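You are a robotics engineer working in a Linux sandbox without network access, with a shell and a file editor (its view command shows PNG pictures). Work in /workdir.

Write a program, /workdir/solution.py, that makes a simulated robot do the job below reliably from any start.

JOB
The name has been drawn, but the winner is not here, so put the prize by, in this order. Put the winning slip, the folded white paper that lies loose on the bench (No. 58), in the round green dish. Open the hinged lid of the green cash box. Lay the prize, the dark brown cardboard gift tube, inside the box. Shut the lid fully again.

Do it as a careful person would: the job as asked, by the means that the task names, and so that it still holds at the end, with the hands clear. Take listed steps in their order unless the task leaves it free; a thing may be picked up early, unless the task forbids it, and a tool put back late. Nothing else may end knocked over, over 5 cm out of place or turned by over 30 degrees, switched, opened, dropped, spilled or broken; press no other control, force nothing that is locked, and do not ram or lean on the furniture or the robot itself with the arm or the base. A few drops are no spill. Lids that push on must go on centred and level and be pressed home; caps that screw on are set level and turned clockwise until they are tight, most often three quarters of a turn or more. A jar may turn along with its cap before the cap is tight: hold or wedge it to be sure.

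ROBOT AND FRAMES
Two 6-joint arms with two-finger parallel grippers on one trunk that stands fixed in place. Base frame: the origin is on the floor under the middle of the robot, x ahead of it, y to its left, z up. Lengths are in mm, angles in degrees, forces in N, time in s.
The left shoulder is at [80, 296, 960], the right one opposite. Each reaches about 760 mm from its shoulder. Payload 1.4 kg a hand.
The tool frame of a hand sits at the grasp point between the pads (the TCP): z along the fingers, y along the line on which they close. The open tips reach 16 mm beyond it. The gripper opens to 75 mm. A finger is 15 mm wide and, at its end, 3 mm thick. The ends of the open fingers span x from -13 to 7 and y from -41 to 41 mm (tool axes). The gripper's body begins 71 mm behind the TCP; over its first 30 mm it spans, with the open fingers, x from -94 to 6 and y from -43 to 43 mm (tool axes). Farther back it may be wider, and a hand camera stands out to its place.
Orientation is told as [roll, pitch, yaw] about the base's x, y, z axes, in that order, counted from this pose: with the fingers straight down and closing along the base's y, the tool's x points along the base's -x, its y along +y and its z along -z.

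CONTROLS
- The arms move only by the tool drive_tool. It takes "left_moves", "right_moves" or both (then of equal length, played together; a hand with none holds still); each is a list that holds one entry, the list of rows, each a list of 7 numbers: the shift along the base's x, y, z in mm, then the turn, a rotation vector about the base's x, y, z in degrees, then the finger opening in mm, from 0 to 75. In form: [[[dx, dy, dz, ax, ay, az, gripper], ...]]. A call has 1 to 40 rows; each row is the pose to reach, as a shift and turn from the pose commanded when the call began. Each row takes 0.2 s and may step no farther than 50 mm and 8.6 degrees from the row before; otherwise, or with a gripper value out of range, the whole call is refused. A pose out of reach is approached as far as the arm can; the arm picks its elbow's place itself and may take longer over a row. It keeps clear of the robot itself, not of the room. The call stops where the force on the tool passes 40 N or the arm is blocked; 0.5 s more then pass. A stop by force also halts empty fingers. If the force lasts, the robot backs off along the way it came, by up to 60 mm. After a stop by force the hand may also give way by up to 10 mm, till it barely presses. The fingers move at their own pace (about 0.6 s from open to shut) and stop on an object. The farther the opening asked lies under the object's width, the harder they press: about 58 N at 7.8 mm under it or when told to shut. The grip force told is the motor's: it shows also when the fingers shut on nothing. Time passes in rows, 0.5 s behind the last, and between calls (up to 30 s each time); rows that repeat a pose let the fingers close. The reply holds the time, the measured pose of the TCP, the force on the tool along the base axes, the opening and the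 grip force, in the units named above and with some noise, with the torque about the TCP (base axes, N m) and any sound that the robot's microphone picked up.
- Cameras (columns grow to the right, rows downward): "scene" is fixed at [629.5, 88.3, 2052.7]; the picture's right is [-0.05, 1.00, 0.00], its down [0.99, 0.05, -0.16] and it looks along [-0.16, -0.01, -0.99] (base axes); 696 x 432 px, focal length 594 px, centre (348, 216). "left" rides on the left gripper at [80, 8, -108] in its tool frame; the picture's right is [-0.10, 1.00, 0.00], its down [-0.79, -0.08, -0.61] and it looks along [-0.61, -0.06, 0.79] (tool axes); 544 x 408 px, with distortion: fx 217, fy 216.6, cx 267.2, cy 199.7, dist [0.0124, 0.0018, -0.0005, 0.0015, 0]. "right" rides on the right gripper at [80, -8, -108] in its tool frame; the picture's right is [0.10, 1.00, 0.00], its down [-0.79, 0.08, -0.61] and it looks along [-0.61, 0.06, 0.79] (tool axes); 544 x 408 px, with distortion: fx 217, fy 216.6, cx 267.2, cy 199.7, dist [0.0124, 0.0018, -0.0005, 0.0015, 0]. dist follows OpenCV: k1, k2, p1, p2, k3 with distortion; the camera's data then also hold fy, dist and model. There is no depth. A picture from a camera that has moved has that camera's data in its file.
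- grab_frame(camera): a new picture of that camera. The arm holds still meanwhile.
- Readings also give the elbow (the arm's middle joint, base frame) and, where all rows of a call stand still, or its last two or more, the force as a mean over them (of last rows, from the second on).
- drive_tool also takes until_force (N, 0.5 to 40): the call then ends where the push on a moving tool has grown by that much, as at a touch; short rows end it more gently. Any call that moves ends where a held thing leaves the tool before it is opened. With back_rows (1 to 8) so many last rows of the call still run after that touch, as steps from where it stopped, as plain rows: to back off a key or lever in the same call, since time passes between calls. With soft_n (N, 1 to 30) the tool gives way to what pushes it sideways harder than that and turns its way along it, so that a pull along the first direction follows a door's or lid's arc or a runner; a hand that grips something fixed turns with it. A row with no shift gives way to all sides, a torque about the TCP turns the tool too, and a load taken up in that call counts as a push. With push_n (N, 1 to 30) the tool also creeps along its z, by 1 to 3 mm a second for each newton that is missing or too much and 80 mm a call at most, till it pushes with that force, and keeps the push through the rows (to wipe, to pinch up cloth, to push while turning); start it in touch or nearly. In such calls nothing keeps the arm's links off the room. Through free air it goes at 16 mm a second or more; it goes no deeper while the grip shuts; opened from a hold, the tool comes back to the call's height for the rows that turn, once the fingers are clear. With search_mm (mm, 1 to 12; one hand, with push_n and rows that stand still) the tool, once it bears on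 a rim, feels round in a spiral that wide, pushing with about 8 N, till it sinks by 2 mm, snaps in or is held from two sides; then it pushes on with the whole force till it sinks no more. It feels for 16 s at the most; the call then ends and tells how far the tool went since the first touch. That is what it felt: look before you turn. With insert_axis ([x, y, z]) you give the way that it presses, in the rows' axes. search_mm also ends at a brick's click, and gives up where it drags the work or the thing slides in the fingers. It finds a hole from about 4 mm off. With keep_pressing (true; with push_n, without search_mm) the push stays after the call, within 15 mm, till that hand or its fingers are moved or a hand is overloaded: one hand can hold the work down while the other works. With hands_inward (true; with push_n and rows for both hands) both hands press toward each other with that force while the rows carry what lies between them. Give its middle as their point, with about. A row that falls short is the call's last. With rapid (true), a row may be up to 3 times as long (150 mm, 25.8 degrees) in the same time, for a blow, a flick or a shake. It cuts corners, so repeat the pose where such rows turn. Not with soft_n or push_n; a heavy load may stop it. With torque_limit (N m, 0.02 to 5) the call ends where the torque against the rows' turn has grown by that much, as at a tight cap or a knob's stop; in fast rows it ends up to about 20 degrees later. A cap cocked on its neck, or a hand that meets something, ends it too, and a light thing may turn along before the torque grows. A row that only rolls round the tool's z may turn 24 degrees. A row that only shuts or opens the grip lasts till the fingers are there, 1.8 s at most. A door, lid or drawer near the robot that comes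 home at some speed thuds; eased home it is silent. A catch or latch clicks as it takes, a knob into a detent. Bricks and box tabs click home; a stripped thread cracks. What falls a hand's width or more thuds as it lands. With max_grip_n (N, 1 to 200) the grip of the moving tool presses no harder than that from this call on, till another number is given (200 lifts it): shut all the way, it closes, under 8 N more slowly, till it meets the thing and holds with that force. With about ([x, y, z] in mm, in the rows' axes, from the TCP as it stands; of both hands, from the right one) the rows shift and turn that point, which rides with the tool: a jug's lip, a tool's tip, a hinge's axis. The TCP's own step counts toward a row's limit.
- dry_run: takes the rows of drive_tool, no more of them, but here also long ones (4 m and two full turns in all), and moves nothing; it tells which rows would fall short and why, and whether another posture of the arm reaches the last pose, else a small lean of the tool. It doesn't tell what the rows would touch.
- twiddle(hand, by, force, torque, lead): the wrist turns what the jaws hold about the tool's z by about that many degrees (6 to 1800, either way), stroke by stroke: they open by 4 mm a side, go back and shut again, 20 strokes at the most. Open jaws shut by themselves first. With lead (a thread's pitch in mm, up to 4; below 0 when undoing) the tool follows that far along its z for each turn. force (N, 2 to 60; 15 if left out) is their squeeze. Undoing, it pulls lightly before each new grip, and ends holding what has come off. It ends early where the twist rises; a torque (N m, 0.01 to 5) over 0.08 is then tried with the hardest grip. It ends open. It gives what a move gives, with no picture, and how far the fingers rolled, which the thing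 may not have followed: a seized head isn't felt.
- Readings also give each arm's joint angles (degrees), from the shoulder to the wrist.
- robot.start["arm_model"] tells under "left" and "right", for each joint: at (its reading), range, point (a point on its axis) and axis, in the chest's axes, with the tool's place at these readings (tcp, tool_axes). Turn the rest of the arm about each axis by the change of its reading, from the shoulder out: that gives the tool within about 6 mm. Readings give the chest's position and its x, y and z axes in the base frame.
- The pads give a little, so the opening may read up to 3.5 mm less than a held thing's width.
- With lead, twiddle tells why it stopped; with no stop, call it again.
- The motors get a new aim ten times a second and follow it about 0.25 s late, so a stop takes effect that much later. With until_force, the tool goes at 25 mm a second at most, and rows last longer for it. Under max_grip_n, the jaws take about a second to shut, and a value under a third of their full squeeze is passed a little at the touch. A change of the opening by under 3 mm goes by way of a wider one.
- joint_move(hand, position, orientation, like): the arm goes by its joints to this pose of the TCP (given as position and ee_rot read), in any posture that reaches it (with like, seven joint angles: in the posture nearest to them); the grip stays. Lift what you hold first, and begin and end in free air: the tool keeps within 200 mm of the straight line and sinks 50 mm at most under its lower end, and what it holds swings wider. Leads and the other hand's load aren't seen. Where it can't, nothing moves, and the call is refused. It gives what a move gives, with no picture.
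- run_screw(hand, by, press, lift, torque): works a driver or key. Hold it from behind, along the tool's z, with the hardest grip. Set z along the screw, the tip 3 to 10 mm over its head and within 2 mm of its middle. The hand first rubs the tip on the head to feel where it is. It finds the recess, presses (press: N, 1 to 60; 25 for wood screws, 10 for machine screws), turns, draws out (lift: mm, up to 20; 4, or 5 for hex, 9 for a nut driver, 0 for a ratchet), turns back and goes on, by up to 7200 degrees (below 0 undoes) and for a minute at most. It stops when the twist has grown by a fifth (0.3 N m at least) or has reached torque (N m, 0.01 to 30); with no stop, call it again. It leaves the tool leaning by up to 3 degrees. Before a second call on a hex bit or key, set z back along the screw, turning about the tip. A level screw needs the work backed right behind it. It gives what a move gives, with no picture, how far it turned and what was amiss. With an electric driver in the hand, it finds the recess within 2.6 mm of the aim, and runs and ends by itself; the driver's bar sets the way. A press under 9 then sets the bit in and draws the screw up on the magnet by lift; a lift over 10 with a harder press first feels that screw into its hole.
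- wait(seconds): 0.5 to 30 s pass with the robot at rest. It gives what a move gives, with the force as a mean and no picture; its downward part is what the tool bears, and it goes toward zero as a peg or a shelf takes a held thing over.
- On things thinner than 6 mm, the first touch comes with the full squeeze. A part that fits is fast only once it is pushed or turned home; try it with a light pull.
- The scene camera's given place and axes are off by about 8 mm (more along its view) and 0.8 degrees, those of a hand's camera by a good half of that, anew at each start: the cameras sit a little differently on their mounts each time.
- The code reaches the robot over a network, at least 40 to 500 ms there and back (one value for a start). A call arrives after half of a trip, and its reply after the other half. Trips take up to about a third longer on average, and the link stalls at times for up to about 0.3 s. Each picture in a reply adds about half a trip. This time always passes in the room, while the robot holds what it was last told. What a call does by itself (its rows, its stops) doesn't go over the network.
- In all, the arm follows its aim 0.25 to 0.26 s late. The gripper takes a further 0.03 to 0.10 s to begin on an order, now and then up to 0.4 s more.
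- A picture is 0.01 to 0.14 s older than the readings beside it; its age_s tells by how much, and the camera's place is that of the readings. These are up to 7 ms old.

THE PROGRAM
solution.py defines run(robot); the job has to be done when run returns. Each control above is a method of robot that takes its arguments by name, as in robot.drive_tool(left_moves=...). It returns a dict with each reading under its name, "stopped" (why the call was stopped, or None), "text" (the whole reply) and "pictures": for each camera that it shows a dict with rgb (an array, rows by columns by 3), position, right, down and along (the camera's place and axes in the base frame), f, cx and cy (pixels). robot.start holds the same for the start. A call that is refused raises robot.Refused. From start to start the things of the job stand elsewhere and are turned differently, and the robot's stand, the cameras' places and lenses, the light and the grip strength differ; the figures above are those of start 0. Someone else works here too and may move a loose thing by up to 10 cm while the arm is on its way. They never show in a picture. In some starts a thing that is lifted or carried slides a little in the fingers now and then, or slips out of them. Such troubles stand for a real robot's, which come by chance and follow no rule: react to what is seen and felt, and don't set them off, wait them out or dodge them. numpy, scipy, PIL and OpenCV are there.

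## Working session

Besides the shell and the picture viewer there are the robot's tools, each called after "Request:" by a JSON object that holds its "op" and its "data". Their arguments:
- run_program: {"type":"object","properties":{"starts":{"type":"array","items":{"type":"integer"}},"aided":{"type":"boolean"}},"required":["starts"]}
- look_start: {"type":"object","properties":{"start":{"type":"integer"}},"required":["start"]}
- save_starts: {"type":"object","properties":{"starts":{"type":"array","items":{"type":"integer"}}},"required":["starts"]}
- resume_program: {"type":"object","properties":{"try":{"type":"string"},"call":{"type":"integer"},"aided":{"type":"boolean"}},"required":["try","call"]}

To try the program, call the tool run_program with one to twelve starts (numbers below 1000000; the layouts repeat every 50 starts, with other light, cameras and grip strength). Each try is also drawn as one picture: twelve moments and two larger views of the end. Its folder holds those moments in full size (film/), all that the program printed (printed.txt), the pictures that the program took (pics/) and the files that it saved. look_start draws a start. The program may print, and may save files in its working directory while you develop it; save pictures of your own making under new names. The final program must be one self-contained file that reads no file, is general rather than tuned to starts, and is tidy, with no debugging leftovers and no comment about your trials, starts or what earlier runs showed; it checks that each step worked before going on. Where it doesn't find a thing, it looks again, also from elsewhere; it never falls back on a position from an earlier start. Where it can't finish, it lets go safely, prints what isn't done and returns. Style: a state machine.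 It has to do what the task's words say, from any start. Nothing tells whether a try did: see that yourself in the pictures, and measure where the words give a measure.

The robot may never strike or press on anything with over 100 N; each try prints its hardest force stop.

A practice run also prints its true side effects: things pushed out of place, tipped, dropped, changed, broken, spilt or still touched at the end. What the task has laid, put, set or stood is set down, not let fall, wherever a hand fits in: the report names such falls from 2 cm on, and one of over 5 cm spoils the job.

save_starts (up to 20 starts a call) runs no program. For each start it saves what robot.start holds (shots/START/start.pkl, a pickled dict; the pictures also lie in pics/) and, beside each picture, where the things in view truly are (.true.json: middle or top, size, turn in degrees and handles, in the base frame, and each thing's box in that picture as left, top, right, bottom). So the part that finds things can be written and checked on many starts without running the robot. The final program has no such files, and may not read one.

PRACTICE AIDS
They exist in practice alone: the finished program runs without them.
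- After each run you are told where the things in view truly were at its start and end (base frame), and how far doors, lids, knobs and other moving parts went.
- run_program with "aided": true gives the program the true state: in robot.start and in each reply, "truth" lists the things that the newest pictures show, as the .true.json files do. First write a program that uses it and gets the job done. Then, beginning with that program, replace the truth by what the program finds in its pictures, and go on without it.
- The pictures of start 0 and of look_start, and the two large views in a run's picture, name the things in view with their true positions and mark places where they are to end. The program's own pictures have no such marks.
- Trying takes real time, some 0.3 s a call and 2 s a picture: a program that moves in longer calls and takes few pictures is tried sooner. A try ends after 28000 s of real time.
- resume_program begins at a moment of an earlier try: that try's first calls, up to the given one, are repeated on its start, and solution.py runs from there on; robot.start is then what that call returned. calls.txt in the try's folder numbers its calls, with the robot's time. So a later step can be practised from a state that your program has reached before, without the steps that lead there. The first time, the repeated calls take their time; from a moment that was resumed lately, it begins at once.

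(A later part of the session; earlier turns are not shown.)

Request:
{"op": "run_program", "data": {"starts": [99,102,103,106,110], "aided": true}}

```text
start 99: the program ran to its end; ended at 405 s after 108 calls; force stops 0; side effects: rivet tipped; stud bag on the floor; picture: runs/024_start99/film.png
truly, at the start (base frame, mm): entry slip middle [432.0, -30.0, 918.0], its own corners [[408.0, -35.0, 910.0], [420.0, -40.0, 939.0], [429.0, -15.0, 939.0], [417.0, -11.0, 910.0]], 61% lying open; green dish middle [477.0, -125.0, 922.0], turned -96.0 degrees; cash box lid middle [586.0, 181.0, 986.0], turned to -0.0 degrees (shut 0.0, open 105.0); gift tube middle [447.0, 443.0, 930.0], turned 9.0 degrees; narrow sheath middle [505.0, -304.0, 919.0], turned -99.0 degrees; cash box middle [588.0, 180.0, 936.0], turned -104.0 degrees; yellow note middle [596.0, -274.0, 919.0], its own corners [[561.0, -228.0, 910.0], [570.0, -327.0, 910.0], [631.0, -322.0, 910.0], [622.0, -222.0, 910.0]], 94% lying open; short sheath middle [653.0, -299.0, 918.0], turned 99.0 degrees; yellow note middle [646.0, -126.0, 910.0], its own corners [[618.0, -68.0, 910.0], [600.0, -171.0, 910.0], [674.0, -184.0, 910.0], [693.0, -81.0, 911.0]], 100% lying open; curved sheath middle [474.0, -580.0, 926.0], turned -79.0 degrees
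truly, at the end (base frame, mm): green dish middle [477.0, -125.0, 922.0], turned -96.0 degrees; cash box lid middle [586.0, 181.0, 986.0], turned to -0.0 degrees (shut 0.0, open 105.0); gift tube middle [447.0, 443.0, 930.0], turned 9.0 degrees; curved sheath middle [474.0, -580.0, 926.0], turned -79.0 degrees; narrow sheath middle [505.0, -304.0, 919.0], turned -99.0 degrees
truly, parts that move: cash box lid turns from 0 (shut) to 105 (open) degrees: -0 at the start, -0 to -0 on the way, -0 at the end
Setback in lay: dropped
Setback in survey: the slip is not seen
Setback in plan_slip: no hand can carry the slip to the dish
Setback in plan_slip: no hand can carry the slip to the dish
Setback in survey: the slip is not seen
Setback in plan_slip: no hand can carry the slip to the dish
Setback in plan_slip: no hand can carry the slip to the dish
Setback in survey: the slip is not seen
Setback in plan_slip: no hand can carry the slip to the dish
Not done: the slip is not in the dish.
Not done: the tube is not in the box.
Not done: the lid has not been shut over the tube.

start 102: the program ran to its end; ended at 73 s after 30 calls; force stops 0; side effects: none; picture: runs/024_start102/film.png
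truly, at the start (base frame, mm): entry slip middle [432.0, -30.0, 918.0], its own corners [[408.0, -35.0, 910.0], [420.0, -40.0, 939.0], [429.0, -15.0, 939.0], [417.0, -11.0, 910.0]], 61% lying open; green dish middle [510.0, -120.0, 922.0], turned -90.0 degrees; cash box lid middle [486.0, 133.0, 986.0], turned to -0.0 degrees (shut 0.0, open 105.0); gift tube middle [494.0, 336.0, 930.0], turned 175.0 degrees; narrow sheath middle [505.0, -304.0, 919.0], turned -99.0 degrees; yellow note middle [450.0, 600.0, 910.0], its own corners [[404.0, 645.0, 910.0], [422.0, 542.0, 910.0], [497.0, 555.0, 910.0], [478.0, 658.0, 910.0]], 100% lying open; yellow note middle [596.0, -274.0, 919.0], its own corners [[561.0, -228.0, 910.0], [570.0, -327.0, 910.0], [631.0, -322.0, 910.0], [622.0, -222.0, 910.0]], 94% lying open; cash box middle [486.0, 135.0, 936.0], turned -5.0 degrees; short sheath middle [653.0, -299.0, 918.0], turned 99.0 degrees; yellow note middle [646.0, -126.0, 910.0], its own corners [[618.0, -68.0, 910.0], [600.0, -171.0, 910.0], [674.0, -184.0, 910.0], [693.0, -81.0, 911.0]], 100% lying open; curved sheath middle [474.0, -580.0, 926.0], turned -79.0 degrees; yellow note middle [450.0, 750.0, 910.0], its own corners [[434.0, 811.0, 910.0], [396.0, 718.0, 910.0], [467.0, 689.0, 910.0], [504.0, 782.0, 910.0]], 100% lying open; russet sheath middle [645.0, -534.0, 919.0], turned -90.0 degrees
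truly, at the end (base frame, mm): entry slip middle [446.0, 602.0, 918.0], its own corners [[458.0, 601.0, 936.0], [442.0, 571.0, 913.0], [423.0, 584.0, 923.0], [441.0, 616.0, 937.0]], 71% lying open; green dish middle [510.0, -120.0, 922.0], turned -90.0 degrees; cash box lid middle [486.0, 133.0, 986.0], turned to -0.0 degrees (shut 0.0, open 105.0); gift tube middle [494.0, 336.0, 930.0], turned 175.0 degrees; yellow note middle [450.0, 600.0, 910.0], its own corners [[403.0, 645.0, 910.0], [422.0, 541.0, 910.0], [497.0, 555.0, 910.0], [478.0, 658.0, 910.0]], 100% lying open; curved sheath middle [474.0, -580.0, 926.0], turned -79.0 degrees; narrow sheath middle [505.0, -304.0, 919.0], turned -99.0 degrees; yellow note middle [450.0, 750.0, 910.0], its own corners [[434.0, 811.0, 910.0], [396.0, 718.0, 910.0], [467.0, 689.0, 910.0], [504.0, 782.0, 910.0]], 100% lying open
truly, parts that move: cash box lid turns from 0 (shut) to 105 (open) degrees: -0 at the start, -0 to -0 on the way, -0 at the end
Setback in lay: dropped
Setback in plan_slip: no hand can carry the slip to the dish
Setback in plan_slip: no hand can carry the slip to the dish
Setback in plan_slip: no hand can carry the slip to the dish
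Setback in plan_slip: no hand can carry the slip to the dish
Setback in plan_slip: no hand can carry the slip to the dish
Setback in plan_slip: no hand can carry the slip to the dish
Setback in plan_slip: no hand can carry the slip to the dish
Setback in plan_slip: no hand can carry the slip to the dish
Not done: the slip is not in the dish.
Not done: the tube is not in the box.
Not done: the lid has not been shut over the tube.

start 103: the program ran to its end; ended at 69 s after 30 calls; force stops 0; side effects: none; picture: runs/024_start103/film.png
truly, at the start (base frame, mm): entry slip middle [432.0, -80.0, 918.0], its own corners [[408.0, -85.0, 910.0], [420.0, -90.0, 939.0], [429.0, -65.0, 939.0], [417.0, -61.0, 910.0]], 61% lying open; green dish middle [489.0, -192.0, 922.0], turned -11.0 degrees; cash box lid middle [519.0, 53.0, 986.0], turned to -0.0 degrees (shut 0.0, open 105.0); gift tube middle [414.0, 404.0, 930.0], turned 37.0 degrees; narrow sheath middle [505.0, -354.0, 919.0], turned -99.0 degrees; cash box middle [519.0, 55.0, 936.0], turned 10.0 degrees; yellow note middle [596.0, -324.0, 919.0], its own corners [[561.0, -278.0, 910.0], [570.0, -377.0, 910.0], [631.0, -372.0, 910.0], [622.0, -272.0, 910.0]], 94% lying open; yellow note middle [450.0, 550.0, 910.0], its own corners [[404.0, 595.0, 910.0], [422.0, 492.0, 910.0], [497.0, 505.0, 910.0], [478.0, 608.0, 910.0]], 100% lying open; yellow note middle [646.0, -176.0, 910.0], its own corners [[618.0, -118.0, 910.0], [600.0, -221.0, 910.0], [674.0, -234.0, 910.0], [693.0, -131.0, 911.0]], 100% lying open; short sheath middle [653.0, -349.0, 918.0], turned 99.0 degrees; curved sheath middle [474.0, -630.0, 926.0], turned -79.0 degrees; yellow note middle [710.0, -87.0,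 910.0], its own corners [[683.0, -35.0, 910.0], [687.0, -140.0, 910.0], [738.0, -139.0, 911.0], [734.0, -34.0, 910.0]], 100% lying open
truly, at the end (base frame, mm): entry slip middle [-798.0, -959.0, 921.0], its own corners [[-806.0, -947.0, 939.0], [-809.0, -971.0, 893.0], [-789.0, -975.0, 907.0], [-799.0, -942.0, 947.0]], 46% lying open; green dish middle [489.0, -192.0, 922.0], turned -11.0 degrees; cash box lid middle [519.0, 53.0, 986.0], turned to -0.0 degrees (shut 0.0, open 105.0); gift tube middle [414.0, 404.0, 930.0], turned 37.0 degrees; yellow note middle [450.0, 549.0, 910.0], its own corners [[403.0, 593.0, 910.0], [423.0, 490.0, 910.0], [497.0, 505.0, 910.0], [477.0, 608.0, 910.0]], 100% lying open; narrow sheath middle [505.0, -354.0, 919.0], turned -99.0 degrees; curved sheath middle [474.0, -630.0, 926.0], turned -79.0 degrees; yellow note middle [596.0, -324.0, 919.0], its own corners [[561.0, -278.0, 910.0], [570.0, -377.0, 910.0], [631.0, -372.0, 910.0], [622.0, -272.0, 910.0]], 94% lying open
truly, parts that move: cash box lid turns from 0 (shut) to 105 (open) degrees: -0 at the start, -0 to -0 on the way, -0 at the end
Setback in lay: dropped
Setback in plan_slip: no hand can carry the slip to the dish
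Setback in plan_slip: no hand can carry the slip to the dish
Setback in plan_slip: no hand can carry the slip to the dish
Setback in plan_slip: no hand can carry the slip to the dish
Setback in plan_slip: no hand can carry the slip to the dish
Setback in plan_slip: no hand can carry the slip to the dish
Setback in plan_slip: no hand can carry the slip to the dish
Setback in plan_slip: no hand can carry the slip to the dish
Not done: the slip is not in the dish.
Not done: the tube is not in the box.
Not done: the lid has not been shut over the tube.

start 106: the program ran to its end; ended at 642 s after 148 calls; force stops 0; side effects: late slip on the floor; picture: runs/024_start106/film.png
truly, at the start (base frame, mm): entry slip middle [382.0, -30.0, 918.0], its own corners [[358.0, -35.0, 910.0], [370.0, -40.0, 939.0], [379.0, -15.0, 939.0], [367.0, -11.0, 910.0]], 61% lying open; green dish middle [475.0, -97.0, 922.0], turned -177.0 degrees; cash box lid middle [585.0, 164.0, 986.0], turned to -0.0 degrees (shut 0.0, open 105.0); gift tube middle [399.0, 373.0, 930.0], turned -4.0 degrees; curved sheath middle [424.0, -580.0, 926.0], turned -79.0 degrees; narrow sheath middle [455.0, -304.0, 919.0], turned -99.0 degrees; cash box middle [584.0, 166.0, 936.0], turned 22.0 degrees; yellow note middle [400.0, 600.0, 910.0], its own corners [[354.0, 645.0, 910.0], [372.0, 542.0, 910.0], [447.0, 555.0, 910.0], [428.0, 658.0, 910.0]], 100% lying open; yellow note middle [546.0, -274.0, 919.0], its own corners [[511.0, -228.0, 910.0], [520.0, -327.0, 910.0], [581.0, -322.0, 910.0], [572.0, -222.0, 910.0]], 94% lying open; russet sheath middle [595.0, -534.0, 919.0], turned -90.0 degrees; short sheath middle [603.0, -299.0, 918.0], turned 99.0 degrees
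truly, at the end (base frame, mm): green dish middle [475.0, -97.0, 922.0], turned -177.0 degrees; cash box lid middle [585.0, 164.0, 986.0], turned to -0.0 degrees (shut 0.0, open 105.0); gift tube middle [399.0, 373.0, 930.0], turned -4.0 degrees; yellow note middle [400.0, 600.0, 910.0], its own corners [[354.0, 645.0, 910.0], [372.0, 542.0, 910.0], [447.0, 555.0, 910.0], [428.0, 658.0, 910.0]], 100% lying open; curved sheath middle [424.0, -580.0, 926.0], turned -79.0 degrees; narrow sheath middle [455.0, -304.0, 919.0], turned -99.0 degrees; yellow note middle [400.0, 750.0, 910.0], its own corners [[384.0, 811.0, 910.0], [346.0, 718.0, 910.0], [417.0, 689.0, 910.0], [454.0, 782.0, 910.0]], 100% lying open; yellow note middle [546.0, -274.0, 919.0], its own corners [[511.0, -228.0, 910.0], [520.0, -327.0, 910.0], [581.0, -322.0, 910.0], [572.0, -222.0, 910.0]], 94% lying open; russet sheath middle [595.0, -534.0, 919.0], turned -90.0 degrees
truly, parts that move: cash box lid turns from 0 (shut) to 105 (open) degrees: -0 at the start, -0 to -0 on the way, -0 at the end
Setback in lay: dropped
Setback in plan_slip: no hand can carry the slip to the dish
Setback in plan_slip: no hand can carry the slip to the dish
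Setback in plan_slip: no hand can carry the slip to the dish
Setback in plan_slip: no hand can carry the slip to the dish
Setback in plan_slip: no hand can carry the slip to the dish
Setback in plan_slip: no hand can carry the slip to the dish
Setback in plan_slip: no hand can carry the slip to the dish
Setback in plan_slip: no hand can carry the slip to the dish
Not done: the slip is not in the dish.
Not done: the tube is not in the box.
Not done: the lid has not been shut over the tube.

start 110: the program ran to its end; ended at 364 s after 99 calls; force stops 0; side effects: late slip on the floor; picture: runs/024_start110/film.png
truly, at the start (base frame, mm): entry slip middle [432.0, -30.0, 918.0], its own corners [[408.0, -35.0, 910.0], [420.0, -40.0, 939.0], [429.0, -15.0, 939.0], [417.0, -11.0, 910.0]], 61% lying open; green dish middle [500.0, -145.0, 922.0], turned 175.0 degrees; cash box lid middle [637.0, 192.0, 986.0], turned to -0.0 degrees (shut 0.0, open 105.0); gift tube middle [497.0, 393.0, 930.0], turned -147.0 degrees; narrow sheath middle [505.0, -304.0, 919.0], turned -99.0 degrees; yellow note middle [596.0, -274.0, 919.0], its own corners [[561.0, -228.0, 910.0], [570.0, -327.0, 910.0], [631.0, -322.0, 910.0], [622.0, -222.0, 910.0]], 94% lying open; cash box middle [637.0, 194.0, 936.0], turned -6.0 degrees; short sheath middle [653.0, -299.0, 918.0], turned 99.0 degrees; yellow note middle [646.0, -126.0, 910.0], its own corners [[618.0, -68.0, 910.0], [600.0, -171.0, 910.0], [674.0, -184.0, 910.0], [693.0, -81.0, 911.0]], 100% lying open; yellow note middle [450.0, 600.0, 910.0], its own corners [[404.0, 645.0, 910.0], [422.0, 542.0, 910.0], [497.0, 555.0, 910.0], [478.0, 658.0, 910.0]], 100% lying open; curved sheath middle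 [474.0, -580.0, 926.0], turned -79.0 degrees
truly, at the end (base frame, mm): green dish middle [500.0, -145.0, 922.0], turned 175.0 degrees; cash box lid middle [637.0, 192.0, 986.0], turned to -0.0 degrees (shut 0.0, open 105.0); gift tube middle [497.0, 393.0, 930.0], turned -147.0 degrees; yellow note middle [450.0, 600.0, 910.0], its own corners [[404.0, 645.0, 910.0], [422.0, 542.0, 910.0], [497.0, 555.0, 910.0], [478.0, 658.0, 910.0]], 100% lying open; curved sheath middle [474.0, -580.0, 926.0], turned -79.0 degrees; narrow sheath middle [505.0, -304.0, 919.0], turned -99.0 degrees; yellow note middle [450.0, 750.0, 910.0], its own corners [[434.0, 811.0, 910.0], [396.0, 718.0, 910.0], [467.0, 689.0, 910.0], [504.0, 782.0, 910.0]], 100% lying open
truly, parts that move: cash box lid turns from 0 (shut) to 105 (open) degrees: -0 at the start, -0 to -0 on the way, -0 at the end
Setback in lay: dropped
Setback in plan_slip: no hand can carry the slip to the dish
Setback in plan_slip: no hand can carry the slip to the dish
Setback in plan_slip: no hand can carry the slip to the dish
Setback in plan_slip: no hand can carry the slip to the dish
Setback in survey: the slip is not seen
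Setback in plan_slip: no hand can carry the slip to the dish
Setback in survey: the slip is not seen
Setback in survey: the slip is not seen
Not done: the slip is not in the dish.
Not done: the tube is not in the box.
Not done: the lid has not been shut over the tube.
```

```bash
cd /workdir && ls && ls dev | head -80 && wc -l src/*.py && cat dev/mk.sh dev/x4.py dev/head.py && cat dev/p.sh dev/q.sh
```

```text
dev
pics
runs
shots
solution.py
src
start0
V.pkl
box.py
boxes.pkl
cam.py
drv.py
e1.py
e2.py
ed.py
errs.pkl
f.sh
fing.py
h.py
head.py
kin.py
lib.py
m1.png
m2.png
mk.sh
mont.py
o1.txt
o2.txt
p.sh
par.sh
plan0.py
q.sh
reg.py
src_020
src_023
summ.py
t1.py
t10.py
t11.py
t12.py
t13.py
t14.py
t15.py
t16.py
t17.py
t18.py
t19.py
t2.py
t20.py
t21.py
t22.py
t3.py
t30.py
t31.py
t32.py
t33.py
t34.py
t35.py
t36.py
t4.py
t5.py
t6.py
t7.py
t8.py
t9.py
x1.py
x2.py
x3.py
x4.py
zoom.py
  174 src/a_geom.py
  377 src/b_see.py
  206 src/c_arm.py
  310 src/d_plan.py
  395 src/e_job.py
 1462 total
cd /workdir; cat src/*.py dev/head.py $@ > solution.py

# experiment: let each thing go once on its way
MOST_SETBACKS, MOST_STEPS = 8, 70
_swing = Hand.swing; DROPPED = set()
def swing(self, path):
    j = getattr(Spy, 'job', None)
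    if j and len(self.load) and j.thing.name not in DROPPED:
        DROPPED.add(j.thing.name)
        share = np.random.default_rng(int(j.spots['box'][0] * 10) + len(DROPPED)).uniform(0.05, 0.8)
        trace('DROP', j.thing.name, share)
        _swing(self, path[:int(share * len(path))]); self.open(60); self.close(20)
        raise Setback('dropped')
    _swing(self, path)
Hand.swing = swing


# DEV
import pickle, time
np.set_printoptions(precision=1, suppress=True, linewidth=220)
LOG = []
import builtins
OUT = []
def print(*a): OUT.append(' '.join(map(str, a)))
def trace(*a):
    print(*a)
    if a[0] == 'STATE': LOG.append(('state', a[1]))
def trace_move(h, aim, n):
    rep = h.reply
    extra = [l for l in rep['text'].split('\n') if not l.startswith(('t:', 'left_', 'right_', 'chest', 'left joints', 'right joints'))]
    print(f'{Spy.n:3d}', h.name[0], 't', rep['t'], 'rows', n, 'aim', aim.at.round(), 'err', h.pose.at - aim.at, turn_between(aim.axes, h.pose.axes), 'F', h.reading('force').round(),
          'open', h.reading('opening'), h.reading('grasp_force'), 'slack', round(slack(h.joints(h.pose))), rep['stopped'] or '', extra or '')
class Spy:
    n = 0
    resumed = False
    def __init__(s, r):
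        s.r = r; s.start = r.start; s.Refused = r.Refused
        if len(r.start.get('pictures') or {}) < 3 or r.start['t'] > 1:
            Spy.resumed = True
            rows = [[[0, 0, 0, 0, 0, 0, 75]] * 3]
            s.start = dict(r.drive_tool(left_moves=rows, right_moves=rows))
            s.start['pictures'] = {c: r.grab_frame(camera=c)['pictures'][c] for c in ('left', 'right', 'scene')}
            Spy.n = 4
        LOG.append(('start', s.start))
    def drive_tool(s, **k):
        rep = s.r.drive_tool(**k); Spy.n += 1; LOG.append(('go', rep, k)); return rep
    def grab_frame(s, camera):
        rep = s.r.grab_frame(camera=camera); Spy.n += 1
        j = Spy.job
        LOG.append((camera, rep, dict(n=Spy.n, spots=dict(j.spots), lid=j.bench.lid, edge=j.bench.edge, hands={h.name: {k: v for k, v in vars(h).items() if k not in ('robot', 'aim')} for h in j.hands})))
        T = [(t['name'], t.get('now', t.get('centre')), t.get('yaw', t.get('pivot'))) for t in rep.get('truth') or [] if t['name'] in ('cash box lid', 'gift tube', 'entry slip', 'green dish') and t.get('centre', [0])[0] < 780]
        print(f'{Spy.n:3d}', 'grab', camera, *T)
        return rep
def run(robot):
    t = time.process_time()
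    try:
        Spy.job = Job(Spy(robot)); Spy.job.slip_in_dish = Spy.resumed; Spy.job.run()
    finally:
        print('cpu', time.process_time() - t)
        open('trace.txt', 'w').write('\n'.join(OUT) + '\n')
        builtins.print('\n'.join(l for l in OUT if l.startswith(('Setback', 'Done', 'Not done'))))
        pickle.dump(LOG, open('log.pkl', 'wb'))
MOST_SETBACKS, MOST_STEPS = 3, 36
# compact print of a run
sed -E "s/\('green dish'[^)]*\)//; s/np.float(64|32)//g; s/array//g; s/\.0([],)])/\1/g; s/'entry slip'/S/; s/'cash box lid'/L/; s/'gift tube'/T/; s/, None//g; s/ +/ /g; s/\[ /[/g" runs/$1/trace.txt
# q.sh RUN STATEREGEX : lines of these states only, compact
sh dev/p.sh $1 | awk -v pat="$2" '/^STATE/{f=($2 ~ pat)} f' | grep -vE "rated|lid fits|route| off| again|grab scene" | awk '/ plan /{n++; if(n>1) next} !/ plan /{n=0} 1' | sed -E 's/\(S, \[[^]]*\]\) //; s/ t [0-9.]+ rows/ n/' | cut -c1-170
```

```bash
cd /workdir && cat src/e_job.py
```

```text
# ----------------------------------------------------------------- the job

PARKED = np.array([50.0, 122, 100, 85, 0, 0])
LOOKOUTS = [np.array([azimuth, 95.0, 76, 85, 0, 0]) for azimuth in (-20, -45, 10)]
BOX_SHIFTS = sorted((vec(x, y, 0) for x in range(-160, 41, 40) for y in range(-100, 101, 50)),
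                    key=np.linalg.norm)
LOOSE_THINGS = ('dish', find_dish, DISH), ('tube', find_tube, TUBE), ('slip', find_slip, SLIP)
LID_CHOICES = (ByHandle, FAIR), (ByTab, TIGHT), (ByHandle, TIGHT), (ByHandleAslant, 0), (ByTab, 0)
BOX_DRAG, LID_PRESS = 7.0, 3.0  # N
MOST_SETBACKS, MOST_STEPS = 12, 120


class Job:
    """The state machine: each state does one step and gives the next state."""

    def __init__(self, robot):
        self.robot = robot
        self.hands = [Hand(robot, name) for name in ('left', 'right')]
        self.scene = View(robot.start['pictures']['scene'])
        self.bench = Bench(self.scene)
        self.spots = self.bench.spots
        self.hand = self.way_out = None
        self.thing = self.transfer = self.target = self.box_goal = self.first_bench = None
        self.slip_in_dish = self.tube_in_box = self.lid_home = False
        self.gripped, self.doubted = set(), []
        self.hinge_known, self.vain_lifts = False, 0
        self.box_touched, self.box_shoved, self.box_play = False, np.zeros(3), 8.0

    def run(self):
        state, setbacks = self.get_ready, 0
        for _ in range(MOST_STEPS):
            trace('STATE', state.__name__)  #DEV
            try:
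                state = state()
            except (Setback, self.robot.Refused) as trouble:
                print(f'Setback in {state.__name__}: {trouble}')
                state, setbacks = self.recover, setbacks + 1
            if state is None:
                print('Done: the slip is in the dish and the tube is shut in the box.')
                return
            if setbacks > MOST_SETBACKS:
                break
        self.give_up()

    # States

    def get_ready(self):
        """Raise the arms over the bench and learn how far off their readings are."""
        for hand in self.hands:
            if hand.pose.at[2] < BENCH + 100:
                hand.follow([hand.pose.turned(Y, -15).raised(BENCH + 115 - hand.pose.at[2])], rest=0)
            hand.swing(np.linspace(hand.posture, hand.mirrored(LOOKOUTS[0]), 400))
            hand.look(self.scene)
            hand.swing(np.linspace(hand.posture, hand.mirrored(PARKED), 400))
        return self.survey

    def survey(self):
        """Look at the bench with the arms out of the way."""
        self.park()
        self.map_bench()
        self.first_bench = self.first_bench or copy.copy(self.bench)
        self.box_touched = False
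        return self.choose

    def choose(self):
        if not self.slip_in_dish:
            return self.plan_slip
        if not self.tube_in_box:
            return self.plan_tube if self.bench.lid else self.make_room
        if self.bench.lid:
            return self.shut_lid
        if not self.lid_home:
            return self.press_lid
        self.box_goal = self.spots['box'] - self.box_shoved
        return self.slide_box if apart(self.spots['box'], self.box_goal) > 25 else None

    def plan_slip(self):
        self.thing, self.target = FALLEN_SLIP if 'slip' in self.gripped else WINNING_SLIP, 'dish'
        sites = Site(self.spots['slip']), target_site('dish', self.spots['dish'])
        self.transfer = plan_transfer(self.bench, self.thing, self.hands, sites)
        if not self.transfer:
            self.doubted.append(self.spots.pop('slip'))
            raise Setback('no hand can carry the slip to the dish')
        return self.pick

    def plan_tube(self):
        self.thing, self.target = GIFT_TUBE, 'box'
        sites = Site(self.spots['tube']), target_site('box', self.spots['box'])
        self.transfer = plan_transfer(self.bench, GIFT_TUBE, self.hands, sites)
        return self.pick if self.transfer else self.shut_lid

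    def make_room(self):
        """Move the tube or the box if the lid could not be opened or the tube not pass it."""
        tube = self.spots['tube']
        for least, shift in product((2 * TIGHT, TIGHT, 0), BOX_SHIFTS):
            spot = plan_tube_spot(self.bench, self.hands, shift, least + 4 * shift.any())
            trace('   shift', shift, spot)  #DEV
            if spot is tube:
                self.box_goal = self.spots['box'] + shift
                return self.slide_box if shift.any() else self.open_lid
            if spot is not None:
                self.thing, self.target = GIFT_TUBE, 'bench'
                self.transfer = plan_transfer(self.bench, GIFT_TUBE, self.hands, (Site(tube), Site(spot)))
                if self.transfer:
                    return self.pick
        raise Setback('no hand can carry the tube to the box')

    def pick(self):
        thing, (hand, grip, (planned, _), (slant, _)) = self.thing, self.transfer
        hand.opening = thing.opening
        view = self.travel(hand, thing.grip_pose(planned, *grip, *slant).raised(HOVER))
        seen = thing.find(view, near(planned, 90), close_up=True)
        trace('   seen', seen, 'planned', planned)  #DEV
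        if seen is None or apart(seen, planned) > 25:
            self.doubted.append(self.spots.pop(thing.name))
            raise Setback(f'the {thing.name} is not where it was')
        self.note(thing.name, seen)
        spot = vec(*seen[:2], planned[2] + wrapped(seen[2] - planned[2], 180))
        pose = thing.grip_pose(spot, *grip, *slant)
        room = self.bench.room(hand, pose, thing.opening, self.bench.lid, thing.name, touching=True)
        if room < -2 or abs(spot[2] - planned[2]) > 25:
            return self.choose
        self.way_out = pose.raised(HOVER)
        hand.ease(pose.raised([42, 12, 0]))
        self.gripped.add(thing.name)
        hand.close(thing.force)
        balls = np.array(thing.balls)
        hand.load = np.c_[pose.inward(placed(spot, balls[:, :3])), balls[:, 3]]
        del self.spots[thing.name]
        self.withdraw()
        self.check_hold()
        return self.lay

    def lay(self):
        hand, thing, target = self.hand, self.thing, self.target
        site = target_site(target, self.spots.get(target, self.transfer.spots[1]))
        plan = plan_transfer(self.bench, thing, [hand], [site], self.transfer.grip)
        if not plan:
            raise Setback(f'the {thing.name} cannot be laid there')
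        pose = thing.grip_pose(plan.spots[0], *plan.grip, *plan.slants[0]).raised(site.floor)
        view = self.travel(hand, pose.raised(HOVER))
        self.check_hold()
        if target == 'dish' and self.dish_has_moved(view) or target == 'box' and self.box_has_moved():
            return self.lay
        for may_cling in (False, True):
            self.way_out = pose.raised(HOVER)
            hand.ease(pose.raised([55, 30, 10, 0]))
            if may_cling:
                hand.close(thing.force)
            hand.open(thing.release)
            hand.load = NO_LOAD
            self.withdraw()
            spot = thing.find(hand.look(self.scene), near(plan.spots[0], 60), close_up=True)
            if spot is not None:
                self.note(thing.name, spot)
                break
        return self.survey

    def open_lid(self):
        """A lid that twice will not open may be hinged at its other side."""
        if self.vain_lifts == 2 and not self.hinge_known:
            self.vain_lifts, self.spots['box'] = 0, self.spots['box'] + (0, 0, 180)
            return self.choose
        hand, track = self.reach_lid(plan_lid(self.bench, self.hands, LID_CHOICES))
        self.lid_home = False
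        self.vain_lifts += 1
        self.sweep(track, 0, track.pinched_from)
        self.pinch_lid(track)
        self.sweep(track, track.pinched_from, WIDE_OPEN)
        hand.open(track.opening)
        self.withdraw()
        return self.survey

    def shut_lid(self):
        hand, track = self.reach_lid(plan_lid(self.bench, self.hands, LID_CHOICES))
        self.pinch_lid(track)
        hand.heard_click = False
        self.sweep(track, WIDE_OPEN, track.pinched_from)
        if not track.pinched_from:
            self.press(track)
        hand.open(track.opening)
        self.sweep(track, track.pinched_from, track.lowest)
        self.withdraw()
        self.lid_home = hand.heard_click
        return self.survey

    def press_lid(self):
        """Press on a lid whose catch was not heard to take."""
        hand, track = self.reach_lid(plan_lid(self.bench, self.hands, LID_CHOICES))
        self.press(track)
        self.lid_home = hand.pose.at[2] < track.pose(track.pressed).at[2] + 12
        self.withdraw()
        return self.survey

    def slide_box(self):
        hand, here, there = self.reach_lid(plan_slide(self.bench, self.hands, self.box_goal))
        self.pinch_lid(here)
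        self.way_out = None
        change = here.pose(0.0).change_to(there.pose(0.0))
        hand.ease(hand.pose.moved(np.outer([0.5, 0.85, 1], change)), BOX_DRAG * unit(change[:3]))
        hand.follow([hand.pose])
        hand.open(there.opening)
        self.box_shoved += there.box - here.box
        self.spots['box'], self.way_out = there.box, there.pose(0.0, STAND_OFF)
        self.withdraw()
        return self.survey

    def recover(self):
        """Get clear after a setback; what is still held goes back onto the bench."""
        if self.hand and self.feels_load():
            self.withdraw()
            self.target = 'bench'
            self.transfer = self.transfer._replace(spots=self.transfer.spots[:1] * 2)
            return self.lay
        if self.hand:
            self.let_go()
            with suppress(Setback):
                self.locate_box(self.look_from_above())
        return self.survey

    def give_up(self):
        for step in (self.set_down, self.let_go, self.park) if self.hand else ():
            with suppress(Setback, self.robot.Refused):
                step()
        for done, step in ((self.slip_in_dish, 'the slip is not in the dish'),
                           (self.tube_in_box, 'the tube is not in the box'),
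                           (self.lid_home, 'the lid has not been shut over the tube')):
            if not done:
                print(f'Not done: {step}.')

    # Seeing

    def look_from_above(self):
        self.scene = View(self.robot.grab_frame(camera='scene')['pictures']['scene'])
        for hand in self.hands:
            centres, radii, _ = hand.balls(hand.pose, hand.reading('opening'))
            self.scene.hide(centres, radii + 15)
        return copy.copy(self.scene)

    def map_bench(self):
        view = self.look_from_above()
        box, lid = self.locate_box(view)
        known = view.hidden | grown(view.outline(box_shape(lid), box), 2)
        view.hidden = view.hidden | known & ~(view.outline(BOX_MOUTH, box) & (lid > 0))
        for name, find, shape in LOOSE_THINGS:
            if name == 'tube' and self.tube_in_box or name == 'slip' and self.slip_in_dish:
                continue
            spot = self.spots.get(name)
            if spot is None or view.hidden[view.outline(shape, spot)].mean() < 0.25:
                spot = self.seek(name, find, view)
            self.note(name, spot)
            known |= view.outline(shape, self.spots[name])
        view.hidden = grown(known, 4)
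        self.bench.map_clutter(view)
        trace('   spots', self.spots, self.bench.lid)  #DEV

    def locate_box(self, view):
        before = self.spots.get('box')
        box, lid = find_box(view, before, (0.0, WIDE_OPEN))
        self.note('box', box)
        self.bench.lid = lid
        self.hinge_known |= lid > 0
        if self.box_touched:
            self.box_shoved += box - before
        return box, lid

    def may_lie(self, name, point):
        """Whether this is a place where the thing can be."""
        if name != 'tube' and slab(within(self.spots['box'], point), (0, 0), (83, 124)) < 0:
            return False
        if name == 'tube' and self.first_bench and not self.first_bench.bare_around(point):
            return False
        if name == 'slip' and name not in self.gripped and apart(point, self.spots['dish']) < 60:
            return False
        return 5 < point[0] - self.bench.edge < 400 and abs(point[1]) < 620

    def seek(self, name, find, view):
        """Search the scene picture, doubted spots last, and then with the hands' cameras."""
        for shunned in (self.doubted, []):
            spot = find(view, lambda at: self.may_lie(name, at) and all(apart(at, s) > 25 for s in shunned))
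            if spot is not None:
                return spot
        for posture, hand in product(LOOKOUTS, self.hands):
            pose = hand.pose_at(hand.mirrored(posture))
            if self.bench.room(hand, pose, hand.opening, self.bench.lid) > AMPLE:
                spot = find(self.travel(hand, pose), partial(self.may_lie, name))
                self.park()
                if spot is not None:
                    return spot
        return None

    def note(self, name, spot):
        if spot is None:
            raise Setback(f'the {name} is not seen')
        before, self.spots[name] = self.spots.get(name, spot), spot
        if name == 'dish':
            self.slip_in_dish &= apart(spot, before) < 15
        elif name == 'slip':
            self.slip_in_dish = apart(placed(spot, 7 * X), self.spots['dish']) < 45
        elif name == 'tube':
            self.tube_in_box = (abs(within(self.spots['box'], placed(spot, TUBE[0]))) < (90, 131, 99)).all()

    def dish_has_moved(self, view):
        before = self.spots['dish']
        spot = find_dish(view, near(before, 150))
        self.note('dish', find_dish(self.look_from_above(), near(before, 150)) if spot is None else spot)
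        trace('   dish again', self.spots['dish'], before)  #DEV
        return apart(self.spots['dish'], before) > 10

    def box_has_moved(self):
        """The arm hides much of the box, so each alarm makes the next one harder to raise."""
        before = self.spots['box']
        spot, _ = find_box(self.look_from_above(), before, [self.bench.lid])
        trace('   box again', spot, before)  #DEV
        if spot is None or max(apart(spot, before), 2 * abs(spot[2] - before[2])) < self.box_play:
            return False
        self.spots['box'], self.box_play = spot, 1.5 * self.box_play
        return True

    def feels_load(self):
        thinnest, widest = self.thing.widths if self.thing else (0, 0)
        return len(self.hand.load) and not self.hand.opening and thinnest < self.hand.reading('opening') < widest

    def check_hold(self):
        if not self.feels_load():
            raise Setback(f'the {self.thing.name} is not in the hand')

    # Moving

    def park(self):
        if self.hand:
            self.hand.swing(self.bench.route(self.hand, self.hand.mirrored(PARKED)))
            self.hand = None

    def travel(self, hand, pose):
        if hand is not self.hand:
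            self.park()
        self.hand = hand
        hand.swing(self.bench.route(hand, hand.joints(pose)))
        return hand.look(self.scene)

    def withdraw(self):
        way_out, self.way_out = self.way_out, None
        if way_out:
            self.hand.follow([way_out], step=12)

    def set_down(self):
        hand = self.hand
        if self.feels_load() and hand.pose.at[0] > self.bench.edge + 30:
            self.way_out = hand.pose
            hand.follow([hand.pose.raised(BENCH + 25 - hand.pose.at[2])], step=8, until_force=15)

    def let_go(self):
        self.hand.load = NO_LOAD
        self.hand.open(max(self.hand.opening, 50))
        self.hand.reset_aim()
        self.withdraw()

    def reach_lid(self, plan):
        """Bring the planned hand to the lid; gives the plan back."""
        if not plan:
            raise Setback('no hand can reach the lid')
        hand, track = plan[:2]
        lid, hand.opening = self.bench.lid, track.opening
        self.travel(hand, track.pose(lid, STAND_OFF))
        if self.box_has_moved():
            raise Setback('the box is not where it was')
        self.way_out, self.box_touched = track.pose(lid, STAND_OFF), True
        hand.ease(track.approach(lid))
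        return plan

    def pinch_lid(self, track):
        self.hand.open(track.opening - 20)
        if not 2.5 < self.hand.close(track.force) < 20:
            raise Setback('the fingers missed the lid')

    def sweep(self, track, first, last):
        """Follow the track between two angles of the lid, bearing its weight."""
        if first != last:
            self.way_out = None
            lids = np.linspace(first, last, int(abs(last - first) / 3) + 2)
            weights = track.lid_weight * np.cos(np.radians(np.minimum(lids, 90))) * (lids > 0)
            self.hand.follow(self.hand.exerting(track.pose(lids), vec(0, 0, weights)), step=15)
            self.way_out, self.bench.lid = track.pose(last, STAND_OFF), last

    def press(self, track):
        pose = track.pose(track.pressed)
        self.hand.follow([self.hand.exerting(pose, -LID_PRESS * Z)], step=10, rest=2)
        self.hand.follow([pose], step=10)


def run(robot):
    Job(robot).run()
```

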